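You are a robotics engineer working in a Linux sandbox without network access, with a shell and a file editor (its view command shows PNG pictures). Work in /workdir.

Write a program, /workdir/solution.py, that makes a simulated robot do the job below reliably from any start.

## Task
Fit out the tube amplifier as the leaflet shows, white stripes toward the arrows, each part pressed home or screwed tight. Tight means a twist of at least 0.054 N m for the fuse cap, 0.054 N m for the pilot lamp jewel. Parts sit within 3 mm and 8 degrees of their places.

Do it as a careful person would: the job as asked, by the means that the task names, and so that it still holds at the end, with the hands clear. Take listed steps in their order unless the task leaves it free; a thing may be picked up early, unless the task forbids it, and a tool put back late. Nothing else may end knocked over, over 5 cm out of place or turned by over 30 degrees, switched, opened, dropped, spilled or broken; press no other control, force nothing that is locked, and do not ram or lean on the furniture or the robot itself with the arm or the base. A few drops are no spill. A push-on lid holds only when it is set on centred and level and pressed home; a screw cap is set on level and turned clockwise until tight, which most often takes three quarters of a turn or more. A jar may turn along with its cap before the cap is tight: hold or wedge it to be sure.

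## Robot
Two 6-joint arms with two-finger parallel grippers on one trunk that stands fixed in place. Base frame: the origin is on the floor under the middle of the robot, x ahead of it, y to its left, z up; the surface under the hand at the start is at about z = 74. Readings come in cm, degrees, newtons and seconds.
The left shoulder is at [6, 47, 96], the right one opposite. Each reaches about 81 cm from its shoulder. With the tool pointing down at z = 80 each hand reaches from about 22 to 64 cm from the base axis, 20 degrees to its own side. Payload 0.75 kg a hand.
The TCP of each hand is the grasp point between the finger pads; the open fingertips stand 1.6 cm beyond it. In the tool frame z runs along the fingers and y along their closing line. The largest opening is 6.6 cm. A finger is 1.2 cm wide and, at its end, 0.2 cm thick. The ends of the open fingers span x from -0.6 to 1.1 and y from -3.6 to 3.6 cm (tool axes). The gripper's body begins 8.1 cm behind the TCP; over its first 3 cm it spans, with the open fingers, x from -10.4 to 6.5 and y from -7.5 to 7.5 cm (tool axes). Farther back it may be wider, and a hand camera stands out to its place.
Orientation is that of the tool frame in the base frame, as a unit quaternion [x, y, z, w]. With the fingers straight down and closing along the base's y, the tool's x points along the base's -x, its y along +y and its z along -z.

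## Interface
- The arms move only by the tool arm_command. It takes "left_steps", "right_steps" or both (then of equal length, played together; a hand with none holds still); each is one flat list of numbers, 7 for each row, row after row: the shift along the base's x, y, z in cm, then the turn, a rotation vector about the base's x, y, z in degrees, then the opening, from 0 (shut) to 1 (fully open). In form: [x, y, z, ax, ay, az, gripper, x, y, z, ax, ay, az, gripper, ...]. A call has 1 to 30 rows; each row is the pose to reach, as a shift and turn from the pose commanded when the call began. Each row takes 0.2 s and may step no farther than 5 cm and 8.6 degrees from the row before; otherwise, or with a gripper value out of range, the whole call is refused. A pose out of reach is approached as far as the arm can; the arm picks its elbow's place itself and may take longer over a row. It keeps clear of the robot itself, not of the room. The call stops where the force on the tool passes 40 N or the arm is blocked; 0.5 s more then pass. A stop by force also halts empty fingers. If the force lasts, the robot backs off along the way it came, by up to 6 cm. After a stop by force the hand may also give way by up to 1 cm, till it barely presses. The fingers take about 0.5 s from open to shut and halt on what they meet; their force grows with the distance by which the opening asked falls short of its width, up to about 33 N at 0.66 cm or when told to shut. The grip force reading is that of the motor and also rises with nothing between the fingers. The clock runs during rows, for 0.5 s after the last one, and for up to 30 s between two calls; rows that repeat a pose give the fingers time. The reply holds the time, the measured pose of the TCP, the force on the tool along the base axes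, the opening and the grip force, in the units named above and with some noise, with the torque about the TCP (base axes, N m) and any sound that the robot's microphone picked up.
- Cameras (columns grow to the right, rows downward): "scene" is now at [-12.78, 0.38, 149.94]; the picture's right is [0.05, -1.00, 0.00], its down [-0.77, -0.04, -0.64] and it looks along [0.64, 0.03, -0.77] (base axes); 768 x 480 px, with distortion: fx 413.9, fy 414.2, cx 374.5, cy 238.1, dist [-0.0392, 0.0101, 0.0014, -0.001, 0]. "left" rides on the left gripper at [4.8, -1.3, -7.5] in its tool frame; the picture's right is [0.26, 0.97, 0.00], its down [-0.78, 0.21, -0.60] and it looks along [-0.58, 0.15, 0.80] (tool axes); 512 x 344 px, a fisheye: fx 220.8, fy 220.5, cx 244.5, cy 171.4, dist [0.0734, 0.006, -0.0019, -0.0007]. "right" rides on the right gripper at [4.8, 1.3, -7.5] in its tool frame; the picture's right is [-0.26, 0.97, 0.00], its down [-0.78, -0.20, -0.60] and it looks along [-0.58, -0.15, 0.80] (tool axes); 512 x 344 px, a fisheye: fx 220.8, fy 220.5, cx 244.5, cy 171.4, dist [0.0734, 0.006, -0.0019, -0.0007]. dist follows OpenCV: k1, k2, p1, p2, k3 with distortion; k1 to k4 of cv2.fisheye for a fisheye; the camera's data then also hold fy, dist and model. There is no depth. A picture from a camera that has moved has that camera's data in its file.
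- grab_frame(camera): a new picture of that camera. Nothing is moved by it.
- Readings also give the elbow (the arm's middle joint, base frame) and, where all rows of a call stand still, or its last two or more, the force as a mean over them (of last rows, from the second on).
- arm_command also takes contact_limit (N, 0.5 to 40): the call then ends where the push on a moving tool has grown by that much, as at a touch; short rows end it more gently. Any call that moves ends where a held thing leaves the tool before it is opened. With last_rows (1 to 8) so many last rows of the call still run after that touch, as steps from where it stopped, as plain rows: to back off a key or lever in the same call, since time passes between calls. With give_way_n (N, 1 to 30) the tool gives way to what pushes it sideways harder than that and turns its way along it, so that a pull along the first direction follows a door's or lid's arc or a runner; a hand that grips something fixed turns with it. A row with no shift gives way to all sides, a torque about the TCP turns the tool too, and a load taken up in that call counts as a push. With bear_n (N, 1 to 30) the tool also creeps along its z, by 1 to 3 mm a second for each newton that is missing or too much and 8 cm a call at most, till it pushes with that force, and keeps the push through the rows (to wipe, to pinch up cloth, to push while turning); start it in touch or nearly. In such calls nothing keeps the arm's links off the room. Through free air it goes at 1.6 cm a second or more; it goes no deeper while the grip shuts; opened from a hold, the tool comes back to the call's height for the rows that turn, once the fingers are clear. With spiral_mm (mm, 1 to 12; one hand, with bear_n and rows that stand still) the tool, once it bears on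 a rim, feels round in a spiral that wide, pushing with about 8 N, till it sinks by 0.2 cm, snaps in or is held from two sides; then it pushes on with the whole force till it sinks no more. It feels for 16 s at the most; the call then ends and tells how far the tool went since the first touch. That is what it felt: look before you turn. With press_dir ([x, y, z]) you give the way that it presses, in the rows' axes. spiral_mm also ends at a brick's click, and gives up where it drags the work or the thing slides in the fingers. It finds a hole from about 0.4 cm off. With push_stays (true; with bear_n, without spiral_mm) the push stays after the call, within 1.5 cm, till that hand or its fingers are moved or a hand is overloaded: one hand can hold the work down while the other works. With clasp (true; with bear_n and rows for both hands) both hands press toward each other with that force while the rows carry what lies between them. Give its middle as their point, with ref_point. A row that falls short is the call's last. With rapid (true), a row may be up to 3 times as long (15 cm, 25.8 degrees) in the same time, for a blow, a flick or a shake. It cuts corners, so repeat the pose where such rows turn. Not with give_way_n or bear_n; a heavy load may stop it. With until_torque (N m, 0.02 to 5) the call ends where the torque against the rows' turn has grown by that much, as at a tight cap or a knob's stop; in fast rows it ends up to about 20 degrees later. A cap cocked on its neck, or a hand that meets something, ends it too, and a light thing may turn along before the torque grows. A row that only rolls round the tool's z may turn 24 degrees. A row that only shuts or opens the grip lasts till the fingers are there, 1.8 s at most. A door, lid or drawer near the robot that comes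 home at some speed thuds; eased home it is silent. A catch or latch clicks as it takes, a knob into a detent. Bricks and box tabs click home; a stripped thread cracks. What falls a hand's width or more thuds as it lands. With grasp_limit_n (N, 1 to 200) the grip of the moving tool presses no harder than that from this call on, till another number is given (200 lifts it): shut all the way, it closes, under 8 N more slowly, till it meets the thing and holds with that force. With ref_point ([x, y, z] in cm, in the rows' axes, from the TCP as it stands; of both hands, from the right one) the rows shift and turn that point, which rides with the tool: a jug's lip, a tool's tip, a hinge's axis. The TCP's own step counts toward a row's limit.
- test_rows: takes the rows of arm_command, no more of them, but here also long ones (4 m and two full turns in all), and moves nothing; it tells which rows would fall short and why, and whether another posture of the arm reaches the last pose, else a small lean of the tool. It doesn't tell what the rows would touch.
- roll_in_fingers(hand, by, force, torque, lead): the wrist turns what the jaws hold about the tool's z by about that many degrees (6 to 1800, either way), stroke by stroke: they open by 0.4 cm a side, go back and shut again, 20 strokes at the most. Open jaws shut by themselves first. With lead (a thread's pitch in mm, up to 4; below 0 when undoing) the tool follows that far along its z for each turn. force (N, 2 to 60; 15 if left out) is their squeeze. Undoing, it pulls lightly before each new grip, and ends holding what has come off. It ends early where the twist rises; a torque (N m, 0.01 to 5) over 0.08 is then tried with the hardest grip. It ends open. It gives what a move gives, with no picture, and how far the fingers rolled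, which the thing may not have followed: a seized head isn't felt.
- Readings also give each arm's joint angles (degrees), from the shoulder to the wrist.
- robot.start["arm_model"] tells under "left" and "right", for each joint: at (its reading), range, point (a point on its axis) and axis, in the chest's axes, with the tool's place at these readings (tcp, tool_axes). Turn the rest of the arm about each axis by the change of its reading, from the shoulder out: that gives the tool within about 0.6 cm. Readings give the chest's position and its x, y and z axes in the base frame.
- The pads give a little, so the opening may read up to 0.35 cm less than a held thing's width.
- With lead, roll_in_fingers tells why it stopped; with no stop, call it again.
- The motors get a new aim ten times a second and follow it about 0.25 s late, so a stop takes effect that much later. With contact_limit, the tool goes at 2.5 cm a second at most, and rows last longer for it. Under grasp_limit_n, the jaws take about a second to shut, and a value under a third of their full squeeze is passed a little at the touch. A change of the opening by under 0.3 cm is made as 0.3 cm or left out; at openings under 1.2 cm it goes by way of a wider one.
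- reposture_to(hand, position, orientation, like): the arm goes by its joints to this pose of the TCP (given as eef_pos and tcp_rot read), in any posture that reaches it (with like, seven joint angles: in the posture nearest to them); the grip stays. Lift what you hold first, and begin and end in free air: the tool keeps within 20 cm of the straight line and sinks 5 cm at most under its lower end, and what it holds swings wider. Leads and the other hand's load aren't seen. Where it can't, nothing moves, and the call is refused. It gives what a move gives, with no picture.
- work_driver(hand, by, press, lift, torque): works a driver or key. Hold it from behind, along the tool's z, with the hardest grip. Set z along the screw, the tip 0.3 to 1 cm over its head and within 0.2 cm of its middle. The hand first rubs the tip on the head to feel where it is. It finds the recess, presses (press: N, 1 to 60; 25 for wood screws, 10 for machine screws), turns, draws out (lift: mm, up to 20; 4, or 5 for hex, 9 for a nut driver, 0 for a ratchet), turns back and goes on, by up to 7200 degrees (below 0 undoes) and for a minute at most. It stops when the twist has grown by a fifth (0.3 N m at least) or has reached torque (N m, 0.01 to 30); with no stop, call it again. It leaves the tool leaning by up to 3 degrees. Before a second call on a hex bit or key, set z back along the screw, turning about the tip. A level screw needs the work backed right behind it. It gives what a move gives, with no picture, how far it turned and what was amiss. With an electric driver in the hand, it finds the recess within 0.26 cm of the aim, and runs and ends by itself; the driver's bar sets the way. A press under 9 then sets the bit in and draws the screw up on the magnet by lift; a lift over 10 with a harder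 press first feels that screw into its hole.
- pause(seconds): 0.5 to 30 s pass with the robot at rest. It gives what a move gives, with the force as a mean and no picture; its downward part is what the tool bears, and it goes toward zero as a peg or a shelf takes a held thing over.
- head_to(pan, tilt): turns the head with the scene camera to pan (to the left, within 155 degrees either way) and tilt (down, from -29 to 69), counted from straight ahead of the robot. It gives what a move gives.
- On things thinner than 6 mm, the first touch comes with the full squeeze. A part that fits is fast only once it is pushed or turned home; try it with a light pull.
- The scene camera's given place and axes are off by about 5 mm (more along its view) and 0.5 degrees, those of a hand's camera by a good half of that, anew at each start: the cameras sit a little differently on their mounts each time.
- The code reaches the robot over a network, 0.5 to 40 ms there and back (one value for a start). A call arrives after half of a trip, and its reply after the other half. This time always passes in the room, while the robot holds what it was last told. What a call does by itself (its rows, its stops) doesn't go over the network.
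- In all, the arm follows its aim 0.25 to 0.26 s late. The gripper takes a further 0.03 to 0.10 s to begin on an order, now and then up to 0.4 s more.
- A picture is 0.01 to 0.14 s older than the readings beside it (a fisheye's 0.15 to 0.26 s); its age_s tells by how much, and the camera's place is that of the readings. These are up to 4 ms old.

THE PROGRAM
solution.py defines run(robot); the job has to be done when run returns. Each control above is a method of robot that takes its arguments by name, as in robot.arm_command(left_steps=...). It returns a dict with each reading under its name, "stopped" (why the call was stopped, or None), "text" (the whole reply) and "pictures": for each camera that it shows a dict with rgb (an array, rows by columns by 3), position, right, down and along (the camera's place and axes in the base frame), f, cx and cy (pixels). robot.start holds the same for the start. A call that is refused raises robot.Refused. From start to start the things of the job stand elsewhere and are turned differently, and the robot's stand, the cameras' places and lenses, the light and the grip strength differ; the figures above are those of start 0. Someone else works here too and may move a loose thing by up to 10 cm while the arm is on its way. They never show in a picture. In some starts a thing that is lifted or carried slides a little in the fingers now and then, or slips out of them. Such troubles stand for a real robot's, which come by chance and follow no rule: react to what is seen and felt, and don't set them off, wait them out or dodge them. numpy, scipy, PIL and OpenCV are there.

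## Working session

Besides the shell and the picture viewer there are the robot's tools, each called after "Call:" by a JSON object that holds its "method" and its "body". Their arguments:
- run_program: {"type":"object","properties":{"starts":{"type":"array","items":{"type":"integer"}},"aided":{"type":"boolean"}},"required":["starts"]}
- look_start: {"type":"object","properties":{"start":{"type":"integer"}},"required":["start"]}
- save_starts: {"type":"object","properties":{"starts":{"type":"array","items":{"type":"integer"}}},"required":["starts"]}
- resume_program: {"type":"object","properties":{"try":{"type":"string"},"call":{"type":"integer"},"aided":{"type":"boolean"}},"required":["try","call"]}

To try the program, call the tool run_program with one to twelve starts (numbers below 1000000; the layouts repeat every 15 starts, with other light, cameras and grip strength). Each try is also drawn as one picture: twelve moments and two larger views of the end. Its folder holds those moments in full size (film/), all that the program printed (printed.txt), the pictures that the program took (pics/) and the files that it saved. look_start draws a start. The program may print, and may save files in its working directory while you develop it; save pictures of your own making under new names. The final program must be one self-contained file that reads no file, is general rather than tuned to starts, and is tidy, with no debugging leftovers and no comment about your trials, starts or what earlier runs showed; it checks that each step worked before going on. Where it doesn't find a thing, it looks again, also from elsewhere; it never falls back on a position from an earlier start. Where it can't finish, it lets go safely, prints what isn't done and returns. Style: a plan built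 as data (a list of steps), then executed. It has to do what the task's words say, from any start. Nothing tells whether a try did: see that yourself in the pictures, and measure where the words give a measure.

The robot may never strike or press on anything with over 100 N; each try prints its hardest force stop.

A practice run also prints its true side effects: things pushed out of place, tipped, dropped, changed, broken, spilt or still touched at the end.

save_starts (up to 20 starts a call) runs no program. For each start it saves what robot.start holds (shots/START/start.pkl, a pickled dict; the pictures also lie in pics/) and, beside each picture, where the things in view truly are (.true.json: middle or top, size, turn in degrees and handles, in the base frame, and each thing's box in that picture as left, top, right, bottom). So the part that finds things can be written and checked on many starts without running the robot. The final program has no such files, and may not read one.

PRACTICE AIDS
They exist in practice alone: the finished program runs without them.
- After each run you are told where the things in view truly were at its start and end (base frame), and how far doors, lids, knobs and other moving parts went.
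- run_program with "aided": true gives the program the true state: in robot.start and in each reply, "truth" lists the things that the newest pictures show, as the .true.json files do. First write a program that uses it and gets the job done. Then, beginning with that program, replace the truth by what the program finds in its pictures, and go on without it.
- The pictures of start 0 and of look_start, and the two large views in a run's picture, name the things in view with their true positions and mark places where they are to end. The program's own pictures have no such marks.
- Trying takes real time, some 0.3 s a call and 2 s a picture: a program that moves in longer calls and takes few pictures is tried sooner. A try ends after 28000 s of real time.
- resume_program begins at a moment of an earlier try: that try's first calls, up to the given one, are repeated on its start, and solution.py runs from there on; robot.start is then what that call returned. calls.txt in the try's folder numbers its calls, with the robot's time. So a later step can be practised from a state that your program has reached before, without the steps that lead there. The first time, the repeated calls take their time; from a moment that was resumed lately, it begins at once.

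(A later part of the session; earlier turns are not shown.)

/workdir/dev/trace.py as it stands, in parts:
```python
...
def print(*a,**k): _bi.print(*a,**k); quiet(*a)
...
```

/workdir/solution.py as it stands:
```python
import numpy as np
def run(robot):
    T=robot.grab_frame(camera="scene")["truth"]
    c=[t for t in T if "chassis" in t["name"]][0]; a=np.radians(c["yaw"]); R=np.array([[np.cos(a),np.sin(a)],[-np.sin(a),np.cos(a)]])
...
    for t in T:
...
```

Call:
{"method": "resume_program", "body": {"try": "066_start184", "call": 482, "aided": true}}

```text
start 184: the program ran to its end; ended at 745 s after 1 calls; force stops 0; side effects: none; picture: runs/071_start184/film.png
truly, at the start (base frame, cm): amplifier chassis middle [49.8, -2.7, 80.1], turned -89.0 degrees; glass fuse middle [53.6, -32.9, 76.0], turned -83.0 degrees; power tube middle [66.0, 39.0, 80.2], turned -87.0 degrees; power tube middle [64.2, 32.8, 80.2], turned -142.0 degrees; power tube middle [62.4, 26.7, 80.2], turned -107.0 degrees; power tube middle [60.3, 40.7, 80.2], turned -52.0 degrees; rectifier tube middle [59.6, -35.6, 81.0], turned -108.0 degrees; plug-in capacitor middle [58.8, -28.9, 79.2], turned -53.0 degrees; plug-in capacitor middle [60.3, -41.8, 79.2], turned -133.0 degrees; preamp tube middle [58.5, 34.5, 78.3], turned -127.0 degrees; tube shield middle [39.7, 23.9, 77.1], turned -105.0 degrees; control knob middle [29.2, -13.6, 75.0], turned -65.0 degrees; preamp tube middle [56.7, 28.4, 78.3], turned -67.0 degrees; tube shield middle [34.6, 15.3, 77.1], turned -114.0 degrees; control knob middle [38.7, -25.6, 75.0], turned -102.0 degrees; preamp tube middle [51.3, 30.0, 78.3], turned -97.0 degrees
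truly, at the end (base frame, cm): amplifier chassis middle [49.8, -2.7, 80.1], turned -89.0 degrees; glass fuse middle [45.3, -8.7, 81.2], turned -83.0 degrees; power tube middle [50.6, 0.2, 85.3], turned -89.0 degrees; power tube middle [50.4, 6.0, 85.3], turned -89.0 degrees; power tube middle [50.3, 11.8, 85.3], turned -88.0 degrees; power tube middle [50.7, -5.6, 85.3], turned -89.0 degrees; rectifier tube middle [50.8, -11.4, 86.0], turned -89.0 degrees; plug-in capacitor middle [45.5, -15.1, 84.3], turned -90.0 degrees; plug-in capacitor middle [50.9, -17.2, 84.3], turned -90.0 degrees; preamp tube middle [45.2, -2.9, 82.7], turned -89.0 degrees; tube shield middle [39.7, 23.9, 77.1], turned -105.0 degrees; control knob middle [29.2, -13.6, 75.0], turned -65.0 degrees; preamp tube middle [45.1, 2.9, 82.7], turned -90.0 degrees; tube shield middle [34.6, 15.3, 77.1], turned -114.0 degrees; control knob middle [38.7, -25.6, 75.0], turned -102.0 degrees; preamp tube middle [45.0, 8.7, 82.7], turned -87.0 degrees
glass fuse [ 5.92 -4.6 ] [79.6, 82.8] yaw 6.0 tilt 0
preamp tube [ 0.12 -4.6 ] [79.9, 85.5] yaw 0.0 tilt 0
preamp tube [-5.68 -4.6 ] [79.9, 85.5] yaw -1.0 tilt 0
preamp tube [-11.48  -4.6 ] [79.9, 85.5] yaw 2.0 tilt 0
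```

Call:
{"method": "resume_program", "body": {"try": "066_start183", "call": 451, "aided": true}}

```text
start 183: the program ran to its end; ended at 717 s after 1 calls; force stops 0; side effects: none; picture: runs/072_start183/film.png
truly, at the start (base frame, cm): amplifier chassis middle [50.4, -0.7, 80.1], turned -77.0 degrees; glass fuse middle [53.5, -28.7, 76.0], turned -95.0 degrees; power tube middle [59.4, 40.9, 80.2], turned -73.0 degrees; power tube middle [59.0, 34.5, 80.2], turned -128.0 degrees; power tube middle [58.7, 28.1, 80.2], turned -93.0 degrees; power tube middle [53.4, 41.3, 80.2], turned -38.0 degrees; rectifier tube middle [58.9, -32.6, 81.0], turned -120.0 degrees; plug-in capacitor middle [59.4, -25.8, 79.2], turned -65.0 degrees; plug-in capacitor middle [58.3, -38.7, 79.2], turned -145.0 degrees; preamp tube middle [53.1, 34.9, 78.3], turned -113.0 degrees; tube shield middle [30.5, 19.2, 77.1], turned -59.0 degrees; control knob middle [29.0, -13.0, 75.0], turned -74.0 degrees; preamp tube middle [52.7, 28.5, 78.3], turned -53.0 degrees; tube shield middle [39.2, 25.5, 77.1], turned -85.0 degrees; control knob middle [38.5, -27.4, 75.0], turned -88.0 degrees; preamp tube middle [47.1, 28.8, 78.3], turned -83.0 degrees
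truly, at the end (base frame, cm): amplifier chassis middle [50.4, -0.7, 80.1], turned -77.0 degrees; glass fuse middle [47.2, -7.3, 81.2], turned -79.0 degrees; power tube middle [49.2, 8.0, 85.3], turned -77.0 degrees; power tube middle [51.8, -3.3, 85.3], turned -78.0 degrees; power tube middle [50.5, 2.3, 85.3], turned -77.0 degrees; power tube middle [47.9, 13.6, 85.3], turned -77.0 degrees; rectifier tube middle [53.1, -9.0, 86.0], turned -78.0 degrees; plug-in capacitor middle [48.6, -13.6, 84.3], turned -76.0 degrees; plug-in capacitor middle [54.4, -14.7, 84.3], turned -76.0 degrees; preamp tube middle [45.9, -1.7, 82.7], turned -76.0 degrees; tube shield middle [30.5, 19.2, 77.1], turned -59.0 degrees; control knob middle [29.0, -13.0, 75.0], turned -74.0 degrees; preamp tube middle [44.6, 3.9, 82.7], turned -79.0 degrees; tube shield middle [39.2, 25.5, 77.1], turned -85.0 degrees; control knob middle [38.5, -27.4, 75.0], turned -88.0 degrees; preamp tube middle [43.3, 9.6, 82.7], turned -76.0 degrees
glass fuse [ 5.71 -4.6 ] [79.6, 82.8] yaw -2.0 tilt 0
preamp tube [-0.04 -4.61] [79.9, 85.5] yaw 1.0 tilt 0
preamp tube [-5.79 -4.62] [79.9, 85.5] yaw -2.0 tilt 0
preamp tube [-11.63  -4.6 ] [79.9, 85.5] yaw 1.0 tilt 0
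```

Call:
{"method": "resume_program", "body": {"try": "066_start182", "call": 498, "aided": true}}

```text
start 182: the program ran to its end; ended at 788 s after 1 calls; force stops 3, the hardest at 40 N; side effects: none; picture: runs/073_start182/film.png
truly, at the start (base frame, cm): amplifier chassis middle [55.7, 9.6, 80.1], turned -84.0 degrees; power tube middle [65.2, 48.9, 80.2], turned -90.0 degrees; power tube middle [63.0, 42.9, 80.2], turned -145.0 degrees; power tube middle [60.8, 36.9, 80.2], turned -110.0 degrees; power tube middle [59.6, 51.0, 80.2], turned -55.0 degrees; rectifier tube middle [67.1, -25.9, 81.0], turned -124.0 degrees; plug-in capacitor middle [68.2, -19.2, 79.2], turned -69.0 degrees; plug-in capacitor middle [66.1, -32.0, 79.2], turned -149.0 degrees; preamp tube middle [57.4, 45.0, 78.3], turned -130.0 degrees; tube shield middle [31.3, 26.9, 77.1], turned -89.0 degrees; control knob middle [29.6, -8.5, 75.0], turned -93.0 degrees; preamp tube middle [55.2, 38.9, 78.3], turned -70.0 degrees; tube shield middle [37.3, 33.5, 77.1], turned -96.0 degrees; control knob middle [28.7, -15.3, 75.0], turned -65.0 degrees; preamp tube middle [49.9, 40.8, 78.3], turned -100.0 degrees; tube shield middle [32.2, 44.4, 77.1], turned -59.0 degrees
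truly, at the end (base frame, cm): amplifier chassis middle [55.7, 9.6, 80.1], turned -84.0 degrees; power tube middle [56.2, 12.5, 85.3], turned -82.0 degrees; power tube middle [55.6, 18.3, 85.3], turned -84.0 degrees; power tube middle [55.0, 24.1, 85.3], turned -84.0 degrees; power tube middle [56.8, 6.8, 85.3], turned -84.0 degrees; rectifier tube middle [57.4, 1.0, 86.0], turned -81.0 degrees; plug-in capacitor middle [52.3, -3.0, 84.3], turned -87.0 degrees; plug-in capacitor middle [57.9, -4.8, 84.3], turned -86.0 degrees; preamp tube middle [50.5, 14.9, 82.7], turned -82.0 degrees; tube shield middle [31.3, 26.9, 77.1], turned -89.0 degrees; control knob middle [29.6, -8.5, 75.0], turned -93.0 degrees; preamp tube middle [51.1, 9.1, 82.7], turned -83.0 degrees; tube shield middle [37.3, 33.5, 77.1], turned -96.0 degrees; control knob middle [28.7, -15.3, 75.0], turned -65.0 degrees; preamp tube middle [49.9, 20.7, 82.7], turned -82.0 degrees; tube shield middle [32.2, 44.4, 77.1], turned -59.0 degrees
preamp tube [-5.81 -4.62] [79.9, 85.5] yaw 2.0 tilt 0
preamp tube [ 0.02 -4.63] [79.9, 85.5] yaw 1.0 tilt 0
preamp tube [-11.65  -4.61] [79.9, 85.5] yaw 2.0 tilt 0
```

Call:
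{"method": "resume_program", "body": {"try": "066_start181", "call": 502, "aided": true}}

```text
start 181: the program ran to its end; ended at 787 s after 1 calls; force stops 0; side effects: none; picture: runs/074_start181/film.png
truly, at the start (base frame, cm): amplifier chassis middle [55.1, 1.3, 80.1], turned -90.0 degrees; power tube middle [62.0, 37.1, 80.2], turned -69.0 degrees; power tube middle [62.1, 30.7, 80.2], turned -124.0 degrees; power tube middle [62.3, 24.3, 80.2], turned -89.0 degrees; power tube middle [56.0, 36.9, 80.2], turned -34.0 degrees; rectifier tube middle [66.6, -35.0, 81.0], turned -120.0 degrees; plug-in capacitor middle [67.2, -28.2, 79.2], turned -65.0 degrees; plug-in capacitor middle [66.0, -41.1, 79.2], turned -145.0 degrees; preamp tube middle [56.1, 30.5, 78.3], turned -109.0 degrees; tube shield middle [32.4, 12.0, 77.1], turned -125.0 degrees; control knob middle [34.2, -19.8, 75.0], turned -114.0 degrees; preamp tube middle [56.3, 24.1, 78.3], turned -49.0 degrees; tube shield middle [35.6, 20.4, 77.1], turned -74.0 degrees; control knob middle [52.9, -32.1, 75.0], turned -124.0 degrees; preamp tube middle [50.7, 24.0, 78.3], turned -79.0 degrees; tube shield middle [29.8, 25.0, 77.1], turned -98.0 degrees
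truly, at the end (base frame, cm): amplifier chassis middle [55.1, 1.3, 80.1], turned -90.0 degrees; power tube middle [55.9, 4.2, 85.3], turned -89.0 degrees; power tube middle [55.9, 10.0, 85.3], turned -89.0 degrees; power tube middle [55.9, 15.8, 85.3], turned -88.0 degrees; power tube middle [56.0, -1.6, 85.3], turned -89.0 degrees; rectifier tube middle [56.0, -7.4, 86.0], turned -91.0 degrees; plug-in capacitor middle [50.5, -10.9, 84.3], turned -90.0 degrees; plug-in capacitor middle [56.0, -13.2, 84.3], turned -91.0 degrees; preamp tube middle [50.5, 1.3, 82.7], turned -90.0 degrees; tube shield middle [32.4, 12.0, 77.1], turned -125.0 degrees; control knob middle [34.2, -19.8, 75.0], turned -114.0 degrees; preamp tube middle [50.5, 12.9, 82.7], turned -94.0 degrees; tube shield middle [35.6, 20.4, 77.1], turned -74.0 degrees; control knob middle [52.9, -32.1, 75.0], turned -124.0 degrees; preamp tube middle [50.5, 7.1, 82.7], turned -89.0 degrees; tube shield middle [29.8, 25.0, 77.1], turned -98.0 degrees
preamp tube [-0.  -4.6] [79.9, 85.5] yaw 0.0 tilt 0
preamp tube [-11.6  -4.6] [79.9, 85.5] yaw -4.0 tilt 0
preamp tube [-5.8 -4.6] [79.9, 85.5] yaw 1.0 tilt 0
```

```bash
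cd /workdir; cp dev/solution_066.py solution.py; md5sum solution.py; grep grab_frame runs/066_start182/calls.txt | awk '$1>1150 && $1<1215'
```

```text
6d6c2aeb8fe55ddc594dafbe4ffc7df6  solution.py
1194 1864.5 s grab_frame
1198 1879.1 s grab_frame
1200 1881.1 s grab_frame
1211 1899.9 s grab_frame
1214 1903.2 s grab_frame
```

```bash
cd /workdir; cat > dev/probe5.py <<'E'
import numpy as np
def run(robot):
    T=robot.grab_frame(camera="scene")["truth"]
    c=[t for t in T if "chassis" in t["name"]][0]; a=np.radians(c["yaw"]); R=np.array([[np.cos(a),np.sin(a)],[-np.sin(a),np.cos(a)]])
    T=T+[t for t in robot.grab_frame(camera="left")["truth"] if "jewel" in t["name"]]
    for t in T:
        if "preamp" in t["name"] or "glass fuse" in t["name"] or "jewel" in t["name"]:
            print(t["name"],(R@(np.array(t["centre"][:2])-c["centre"][:2])).round(2),t["centre"][2],t["foot_top_z"],"yaw",t["yaw"]-c["yaw"],"tilt",t["tilt"])
E
cp dev/probe5.py solution.py
```

```text
(no output)
```

Call:
{"method": "resume_program", "body": {"try": "066_start180", "call": 449, "aided": true}}

```text
start 180: the program ran to its end; ended at 709 s after 2 calls; force stops 0; side effects: none; picture: runs/075_start180/film.png
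truly, at the start (base frame, cm): amplifier chassis middle [47.4, 8.9, 80.1], turned -89.0 degrees; power tube middle [66.8, 47.5, 80.2], turned -79.0 degrees; power tube middle [65.8, 41.1, 80.2], turned -134.0 degrees; power tube middle [64.9, 34.8, 80.2], turned -99.0 degrees; power tube middle [60.8, 48.3, 80.2], turned -44.0 degrees; rectifier tube middle [69.7, -23.5, 81.0], turned -112.0 degrees; plug-in capacitor middle [69.3, -16.7, 79.2], turned -57.0 degrees; plug-in capacitor middle [70.1, -29.7, 79.2], turned -137.0 degrees; preamp tube middle [59.9, 42.0, 78.3], turned -119.0 degrees; tube shield middle [28.8, 26.9, 77.1], turned -113.0 degrees; control knob middle [34.4, -13.6, 75.0], turned -103.0 degrees; preamp tube middle [58.9, 35.7, 78.3], turned -59.0 degrees; tube shield middle [46.5, 42.5, 77.1], turned -65.0 degrees; control knob middle [53.8, -27.0, 75.0], turned -65.0 degrees; preamp tube middle [53.4, 36.5, 78.3], turned -89.0 degrees; tube shield middle [42.9, 31.2, 77.1], turned -113.0 degrees
truly, at the end (base frame, cm): amplifier chassis middle [47.4, 8.9, 80.1], turned -89.0 degrees; glass fuse middle [42.9, 3.1, 81.2], turned -85.0 degrees; power tube middle [48.2, 11.8, 85.3], turned -89.0 degrees; power tube middle [48.1, 17.6, 85.3], turned -88.0 degrees; power tube middle [48.0, 23.4, 85.3], turned -89.0 degrees; power tube middle [48.3, 6.0, 85.3], turned -89.0 degrees; rectifier tube middle [48.4, 0.2, 86.0], turned -88.0 degrees; plug-in capacitor middle [43.0, -3.4, 84.3], turned -91.0 degrees; plug-in capacitor middle [48.4, -5.6, 84.3], turned -91.0 degrees; preamp tube middle [42.7, 20.4, 82.7], turned -90.0 degrees; tube shield middle [28.8, 26.9, 77.1], turned -113.0 degrees; control knob middle [34.4, -13.6, 75.0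], turned -103.0 degrees; preamp tube middle [42.8, 8.8, 82.7], turned -88.0 degrees; tube shield middle [46.5, 42.5, 77.1], turned -65.0 degrees; preamp tube middle [42.7, 14.6, 82.7], turned -89.0 degrees; tube shield middle [42.9, 31.2, 77.1], turned -113.0 degrees
glass fuse [ 5.72 -4.6 ] 81.2 [79.6, 82.8] yaw 4.0 tilt 0
preamp tube [-11.58  -4.5 ] 82.7 [79.9, 85.5] yaw -1.0 tilt 0
preamp tube [ 0.02 -4.6 ] 82.7 [79.9, 85.5] yaw 1.0 tilt 0
preamp tube [-5.78 -4.6 ] 82.7 [79.9, 85.5] yaw 0.0 tilt 0
```

Call:
{"method": "resume_program", "body": {"try": "066_start179", "call": 497, "aided": true}}

```text
start 179: the program ran to its end; ended at 780 s after 2 calls; force stops 1, the hardest at 40 N; side effects: none; picture: runs/076_start179/film.png
truly, at the start (base frame, cm): amplifier chassis middle [55.9, -2.4, 80.1], turned -86.0 degrees; power tube middle [69.0, 37.8, 80.2], turned -92.0 degrees; power tube middle [66.5, 31.8, 80.2], turned -147.0 degrees; power tube middle [64.1, 25.9, 80.2], turned -112.0 degrees; power tube middle [63.4, 40.0, 80.2], turned -57.0 degrees; rectifier tube middle [65.0, -36.1, 81.0], turned -109.0 degrees; plug-in capacitor middle [64.2, -29.4, 79.2], turned -54.0 degrees; plug-in capacitor middle [65.6, -42.3, 79.2], turned -134.0 degrees; preamp tube middle [61.0, 34.1, 78.3], turned -132.0 degrees; tube shield middle [32.1, 17.9, 77.1], turned -63.0 degrees; control knob middle [35.0, -13.4, 75.0], turned -63.0 degrees; preamp tube middle [58.6, 28.2, 78.3], turned -72.0 degrees; tube shield middle [35.4, 24.5, 77.1], turned -62.0 degrees; control knob middle [33.0, -26.6, 75.0], turned -55.0 degrees; preamp tube middle [53.4, 30.3, 78.3], turned -102.0 degrees; tube shield middle [41.3, 29.8, 77.1], turned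 -65.0 degrees
truly, at the end (base frame, cm): amplifier chassis middle [55.9, -2.4, 80.1], turned -86.0 degrees; glass fuse middle [51.7, -8.5, 81.2], turned -79.0 degrees; power tube middle [56.5, 0.6, 85.3], turned -86.0 degrees; power tube middle [56.0, 6.4, 85.3], turned -84.0 degrees; power tube middle [55.6, 12.2, 85.3], turned -85.0 degrees; power tube middle [56.9, -5.2, 85.3], turned -86.0 degrees; rectifier tube middle [57.4, -11.0, 86.0], turned -86.0 degrees; plug-in capacitor middle [52.2, -14.9, 84.3], turned -86.0 degrees; plug-in capacitor middle [57.8, -16.8, 84.3], turned -86.0 degrees; preamp tube middle [51.3, -2.7, 82.7], turned -86.0 degrees; tube shield middle [32.1, 17.9, 77.1], turned -63.0 degrees; control knob middle [35.0, -13.4, 75.0], turned -63.0 degrees; preamp tube middle [50.4, 8.8, 82.7], turned -85.0 degrees; tube shield middle [35.4, 24.5, 77.1], turned -62.0 degrees; control knob middle [33.0, -26.6, 75.0], turned -55.0 degrees; preamp tube middle [50.9, 3.1, 82.7], turned -84.0 degrees
preamp tube [-0.02 -4.61] 82.7 [79.9, 85.5] yaw 0.0 tilt 0
preamp tube [-11.56  -4.71] 82.7 [79.9, 85.5] yaw 1.0 tilt 0
preamp tube [-5.84 -4.6 ] 82.7 [79.9, 85.5] yaw 2.0 tilt 0
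```

Call:
{"method": "resume_program", "body": {"try": "066_start178", "call": 491, "aided": true}}

```text
start 178: the program ran to its end; ended at 771 s after 2 calls; force stops 2, the hardest at 50 N; side effects: none; picture: runs/077_start178/film.png
truly, at the start (base frame, cm): amplifier chassis middle [52.2, -1.7, 80.1], turned -87.0 degrees; power tube middle [61.5, 42.1, 80.2], turned -63.0 degrees; power tube middle [62.3, 35.8, 80.2], turned -118.0 degrees; power tube middle [63.1, 29.4, 80.2], turned -83.0 degrees; power tube middle [55.5, 41.4, 80.2], turned -28.0 degrees; rectifier tube middle [65.7, -33.7, 81.0], turned -129.0 degrees; plug-in capacitor middle [67.3, -27.1, 79.2], turned -74.0 degrees; plug-in capacitor middle [64.2, -39.8, 79.2], turned -154.0 degrees; preamp tube middle [56.3, 35.0, 78.3], turned -103.0 degrees; tube shield middle [36.1, 21.0, 77.1], turned -101.0 degrees; control knob middle [34.4, -13.9, 75.0], turned -113.0 degrees; preamp tube middle [57.1, 28.7, 78.3], turned -43.0 degrees; tube shield middle [39.1, 27.5, 77.1], turned -106.0 degrees; control knob middle [50.3, -36.2, 75.0], turned -54.0 degrees; preamp tube middle [51.6, 28.0, 78.3], turned -73.0 degrees; tube shield middle [30.9, 24.5, 77.1], turned -124.0 degrees
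truly, at the end (base frame, cm): amplifier chassis middle [52.2, -1.7, 80.1], turned -87.0 degrees; glass fuse middle [47.9, -7.8, 81.2], turned -92.0 degrees; power tube middle [52.9, 1.2, 85.3], turned -85.0 degrees; power tube middle [52.6, 7.0, 85.3], turned -85.0 degrees; power tube middle [52.3, 12.8, 85.3], turned -87.0 degrees; power tube middle [53.2, -4.6, 85.3], turned -87.0 degrees; rectifier tube middle [53.5, -10.4, 86.0], turned -88.0 degrees; plug-in capacitor middle [48.3, -14.2, 84.3], turned -86.0 degrees; plug-in capacitor middle [53.8, -16.2, 84.3], turned -86.0 degrees; preamp tube middle [47.3, 3.8, 82.7], turned -87.0 degrees; tube shield middle [36.1, 21.0, 77.1], turned -101.0 degrees; control knob middle [34.4, -13.9, 75.0], turned -113.0 degrees; preamp tube middle [47.6, -2.0, 82.7], turned -86.0 degrees; tube shield middle [39.1, 27.5, 77.1], turned -106.0 degrees; preamp tube middle [47.0, 9.6, 82.7], turned -87.0 degrees; tube shield middle [30.9, 24.5, 77.1], turned -124.0 degrees
preamp tube [-5.75 -4.61] 82.7 [79.9, 85.5] yaw 0.0 tilt 0
preamp tube [ 0.06 -4.61] 82.7 [79.9, 85.5] yaw 1.0 tilt 0
preamp tube [-11.56  -4.6 ] 82.7 [79.9, 85.5] yaw 0.0 tilt 0
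```

Call:
{"method": "resume_program", "body": {"try": "066_start177", "call": 472, "aided": true}}

```text
start 177: the program ran to its end; ended at 747 s after 2 calls; force stops 0; side effects: none; picture: runs/078_start177/film.png
truly, at the start (base frame, cm): amplifier chassis middle [46.8, -1.3, 80.1], turned -96.0 degrees; power tube middle [58.4, 40.6, 80.2], turned -69.0 degrees; power tube middle [58.5, 34.2, 80.2], turned -124.0 degrees; power tube middle [58.7, 27.8, 80.2], turned -89.0 degrees; power tube middle [52.4, 40.5, 80.2], turned -34.0 degrees; rectifier tube middle [65.6, -33.4, 81.0], turned -123.0 degrees; plug-in capacitor middle [66.6, -26.7, 79.2], turned -68.0 degrees; plug-in capacitor middle [64.7, -39.5, 79.2], turned -148.0 degrees; preamp tube middle [52.5, 34.1, 78.3], turned -109.0 degrees; tube shield middle [37.1, 23.4, 77.1], turned -67.0 degrees; control knob middle [52.1, -26.2, 75.0], turned -105.0 degrees; preamp tube middle [52.7, 27.7, 78.3], turned -49.0 degrees; tube shield middle [28.6, 21.1, 77.1], turned -91.0 degrees; control knob middle [38.8, -24.2, 75.0], turned -74.0 degrees; preamp tube middle [47.1, 27.5, 78.3], turned -79.0 degrees; tube shield middle [53.1, 21.2, 77.1], turned -73.0 degrees
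truly, at the end (base frame, cm): amplifier chassis middle [46.8, -1.3, 80.1], turned -96.0 degrees; glass fuse middle [41.6, -6.6, 81.2], turned -102.0 degrees; power tube middle [47.9, 1.5, 85.3], turned -95.0 degrees; power tube middle [48.6, 7.3, 85.3], turned -96.0 degrees; power tube middle [49.2, 13.0, 85.3], turned -95.0 degrees; power tube middle [47.3, -4.3, 85.3], turned -97.0 degrees; rectifier tube middle [46.7, -10.0, 86.0], turned -97.0 degrees; plug-in capacitor middle [40.9, -12.9, 84.3], turned -99.0 degrees; plug-in capacitor middle [46.0, -15.8, 84.3], turned -98.0 degrees; preamp tube middle [42.9, 5.0, 82.7], turned -95.0 degrees; tube shield middle [37.1, 23.4, 77.1], turned -67.0 degrees; control knob middle [52.1, -26.2, 75.0], turned -105.0 degrees; preamp tube middle [42.3, -0.8, 82.7], turned -95.0 degrees; tube shield middle [28.6, 21.1, 77.1], turned -91.0 degrees; control knob middle [38.8, -24.2, 75.0], turned -74.0 degrees; preamp tube middle [43.5, 10.7, 82.7], turned -94.0 degrees
preamp tube [-5.86 -4.54] 82.7 [79.9, 85.5] yaw 1.0 tilt 0
preamp tube [-0.03 -4.53] 82.7 [79.9, 85.5] yaw 1.0 tilt 0
preamp tube [-11.59  -4.54] 82.7 [79.9, 85.5] yaw 2.0 tilt 0
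```

Call:
{"method": "resume_program", "body": {"try": "066_start182", "call": 1194, "aided": true}}

```text
start 182: the program ran to its end; ended at 1865 s after 2 calls; force stops 0; side effects: none; picture: runs/079_start182/film.png
truly, at the start (base frame, cm): amplifier chassis middle [55.7, 9.6, 80.1], turned -84.0 degrees; power tube middle [65.2, 48.9, 80.2], turned -90.0 degrees; power tube middle [63.0, 42.9, 80.2], turned -145.0 degrees; power tube middle [60.8, 36.9, 80.2], turned -110.0 degrees; power tube middle [59.6, 51.0, 80.2], turned -55.0 degrees; rectifier tube middle [67.1, -25.9, 81.0], turned -124.0 degrees; plug-in capacitor middle [68.2, -19.2, 79.2], turned -69.0 degrees; plug-in capacitor middle [66.1, -32.0, 79.2], turned -149.0 degrees; preamp tube middle [57.4, 45.0, 78.3], turned -130.0 degrees; tube shield middle [31.3, 26.9, 77.1], turned -89.0 degrees; control knob middle [29.6, -8.5, 75.0], turned -93.0 degrees; preamp tube middle [55.2, 38.9, 78.3], turned -70.0 degrees; tube shield middle [37.3, 33.5, 77.1], turned -96.0 degrees; control knob middle [28.7, -15.3, 75.0], turned -65.0 degrees; preamp tube middle [49.9, 40.8, 78.3], turned -100.0 degrees; tube shield middle [32.2, 44.4, 77.1], turned -59.0 degrees
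truly, at the end (base frame, cm): amplifier chassis middle [55.7, 9.6, 80.1], turned -84.0 degrees; power tube middle [56.2, 12.5, 85.3], turned -82.0 degrees; power tube middle [55.6, 18.3, 85.3], turned -84.0 degrees; power tube middle [56.8, 6.8, 85.3], turned -84.0 degrees; rectifier tube middle [57.4, 1.0, 86.0], turned -81.0 degrees; plug-in capacitor middle [52.3, -3.0, 84.3], turned -87.0 degrees; plug-in capacitor middle [57.9, -4.8, 84.3], turned -86.0 degrees; preamp tube middle [50.5, 14.9, 82.7], turned -82.0 degrees; tube shield middle [50.5, 14.9, 82.8], turned 150.0 degrees; control knob middle [29.6, -8.5, 75.0], turned -93.0 degrees; tube shield middle [51.1, 9.1, 82.8], turned 126.0 degrees; control knob middle [28.7, -15.3, 75.0], turned -65.0 degrees; tube shield middle [49.9, 20.7, 82.8], turned 150.0 degrees; control knob middle [34.9, -20.4, 75.0], turned -86.0 degrees; fuse cap middle [51.7, 3.3, 82.1], turned 169.0 degrees; pilot lamp jewel middle [45.0, 23.6, 81.0], turned -174.0 degrees
preamp tube [-5.81 -4.62] 82.7 [79.9, 85.5] yaw 2.0 tilt 0
```

```bash
cd /workdir; cp dev/solution_066.py solution.py; md5sum solution.py
```

```text
6d6c2aeb8fe55ddc594dafbe4ffc7df6  solution.py
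```

```bash
cd /workdir; md5sum solution.py dev/solution_066.py; python3 - <<'E'
import cv2,glob,os,numpy as np,itertools
def seq(d):
    calls=[int(l.split()[0]) for l in open(d+'/calls.txt') if 'grab_frame' in l]
    pics=sorted((int(os.path.basename(f).split('_')[0]),f) for f in glob.glob(d+'/pics/*.png'))
    pics=[f for n,f in pics if n>0]
    return list(zip(calls,pics))
def tile(f,t,w=384):
    im=cv2.imread(f); im=(255*(im/255.)**0.7).astype(np.uint8); im=cv2.resize(im,(w,int(w*344/512)),interpolation=cv2.INTER_AREA)
    cv2.putText(im,t,(4,16),0,0.55,(0,255,255),2); return im
T=[]
for n,c in ((181,362),(182,388),(185,358),(186,334),(187,334)):
    s=[(k,f) for k,f in seq(f'runs/066_start{n}') if k<c and 'right' in f][-1]; T.append(tile(s[1],f'{n} call {s[0]}',512))
T.append(0*T[0]); cv2.imwrite('v/fuses066.png',np.vstack([np.hstack(T[:3]),np.hstack(T[3:])]))
s=seq('runs/066_start188'); sc=[k for k,f in s if 'scene' in f]; print(sc)
k0=[k for k in sc if k>100][0]; i=[k for k,f in s].index(k0)
T=[tile(f,f'188 call {k}') for k,f in s[i-3:i+5]]
cv2.imwrite('v/slip188.png',np.vstack([np.hstack(T[:4]),np.hstack(T[4:])]))
E
```

```text
6d6c2aeb8fe55ddc594dafbe4ffc7df6  solution.py
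6d6c2aeb8fe55ddc594dafbe4ffc7df6  dev/solution_066.py
[4, 42, 207]
```

View /workdir/v/fuses066.png

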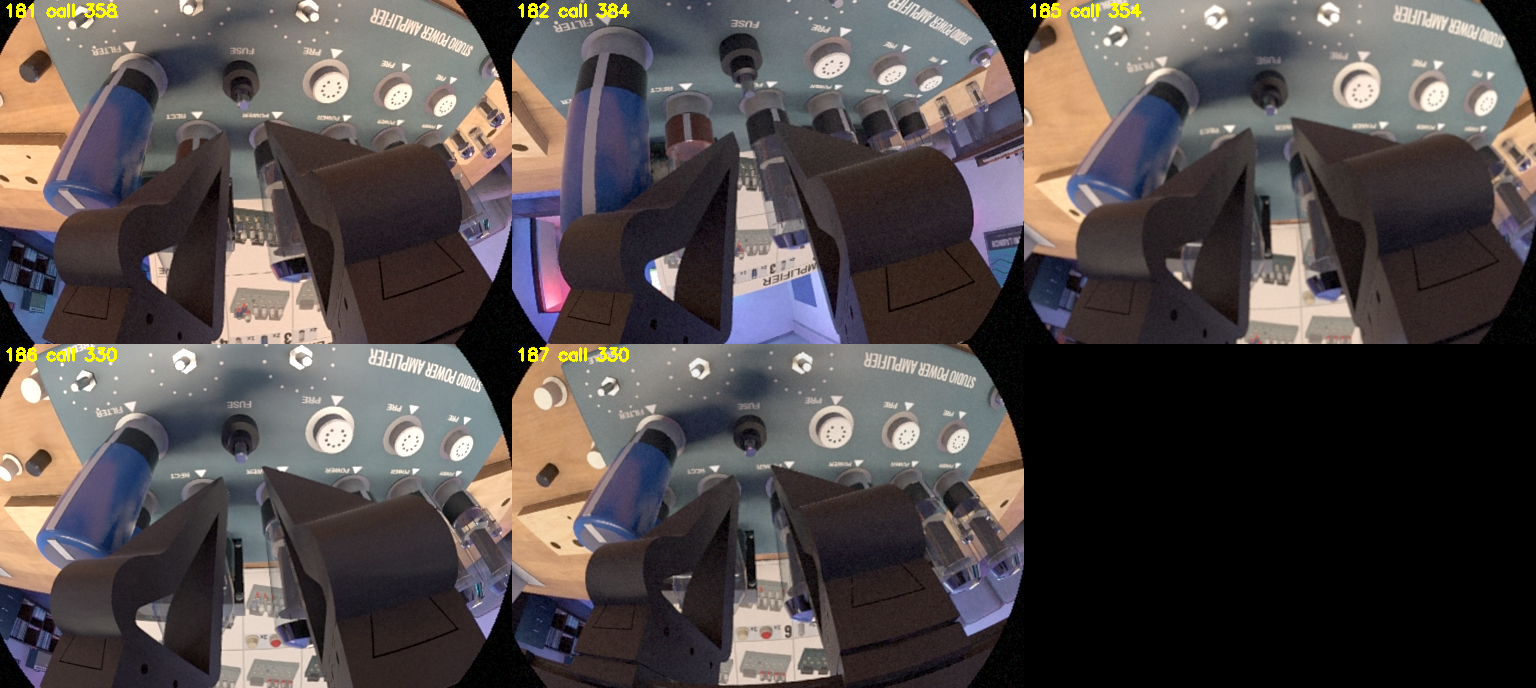

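View /workdir/v/slip188.png

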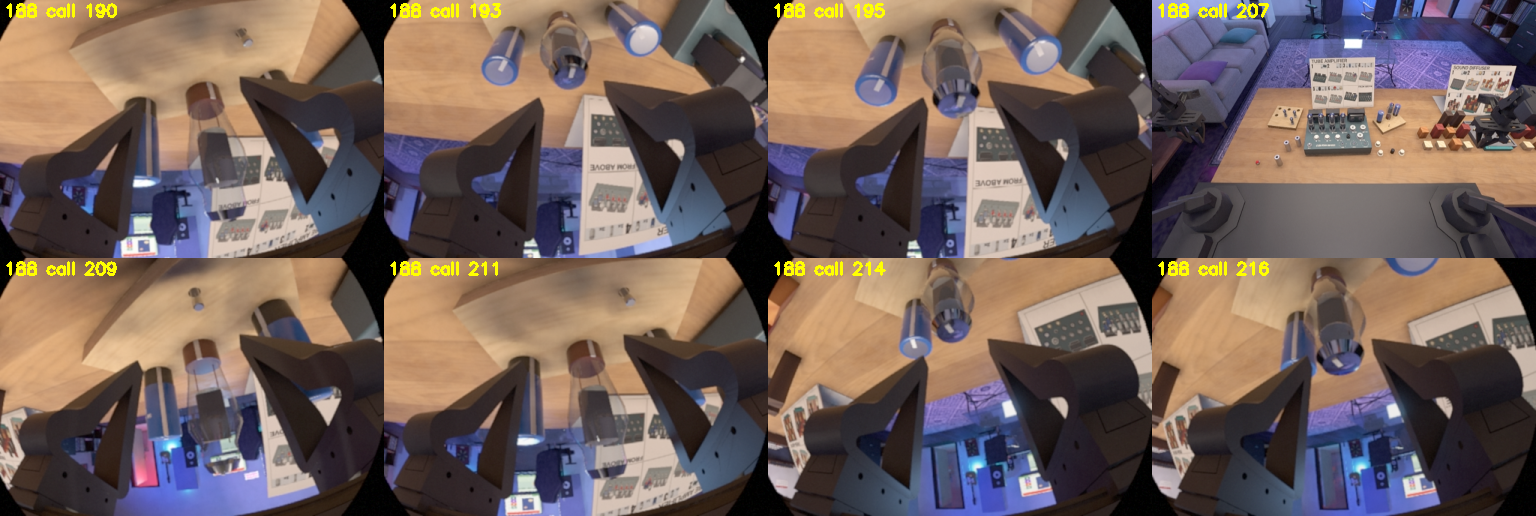

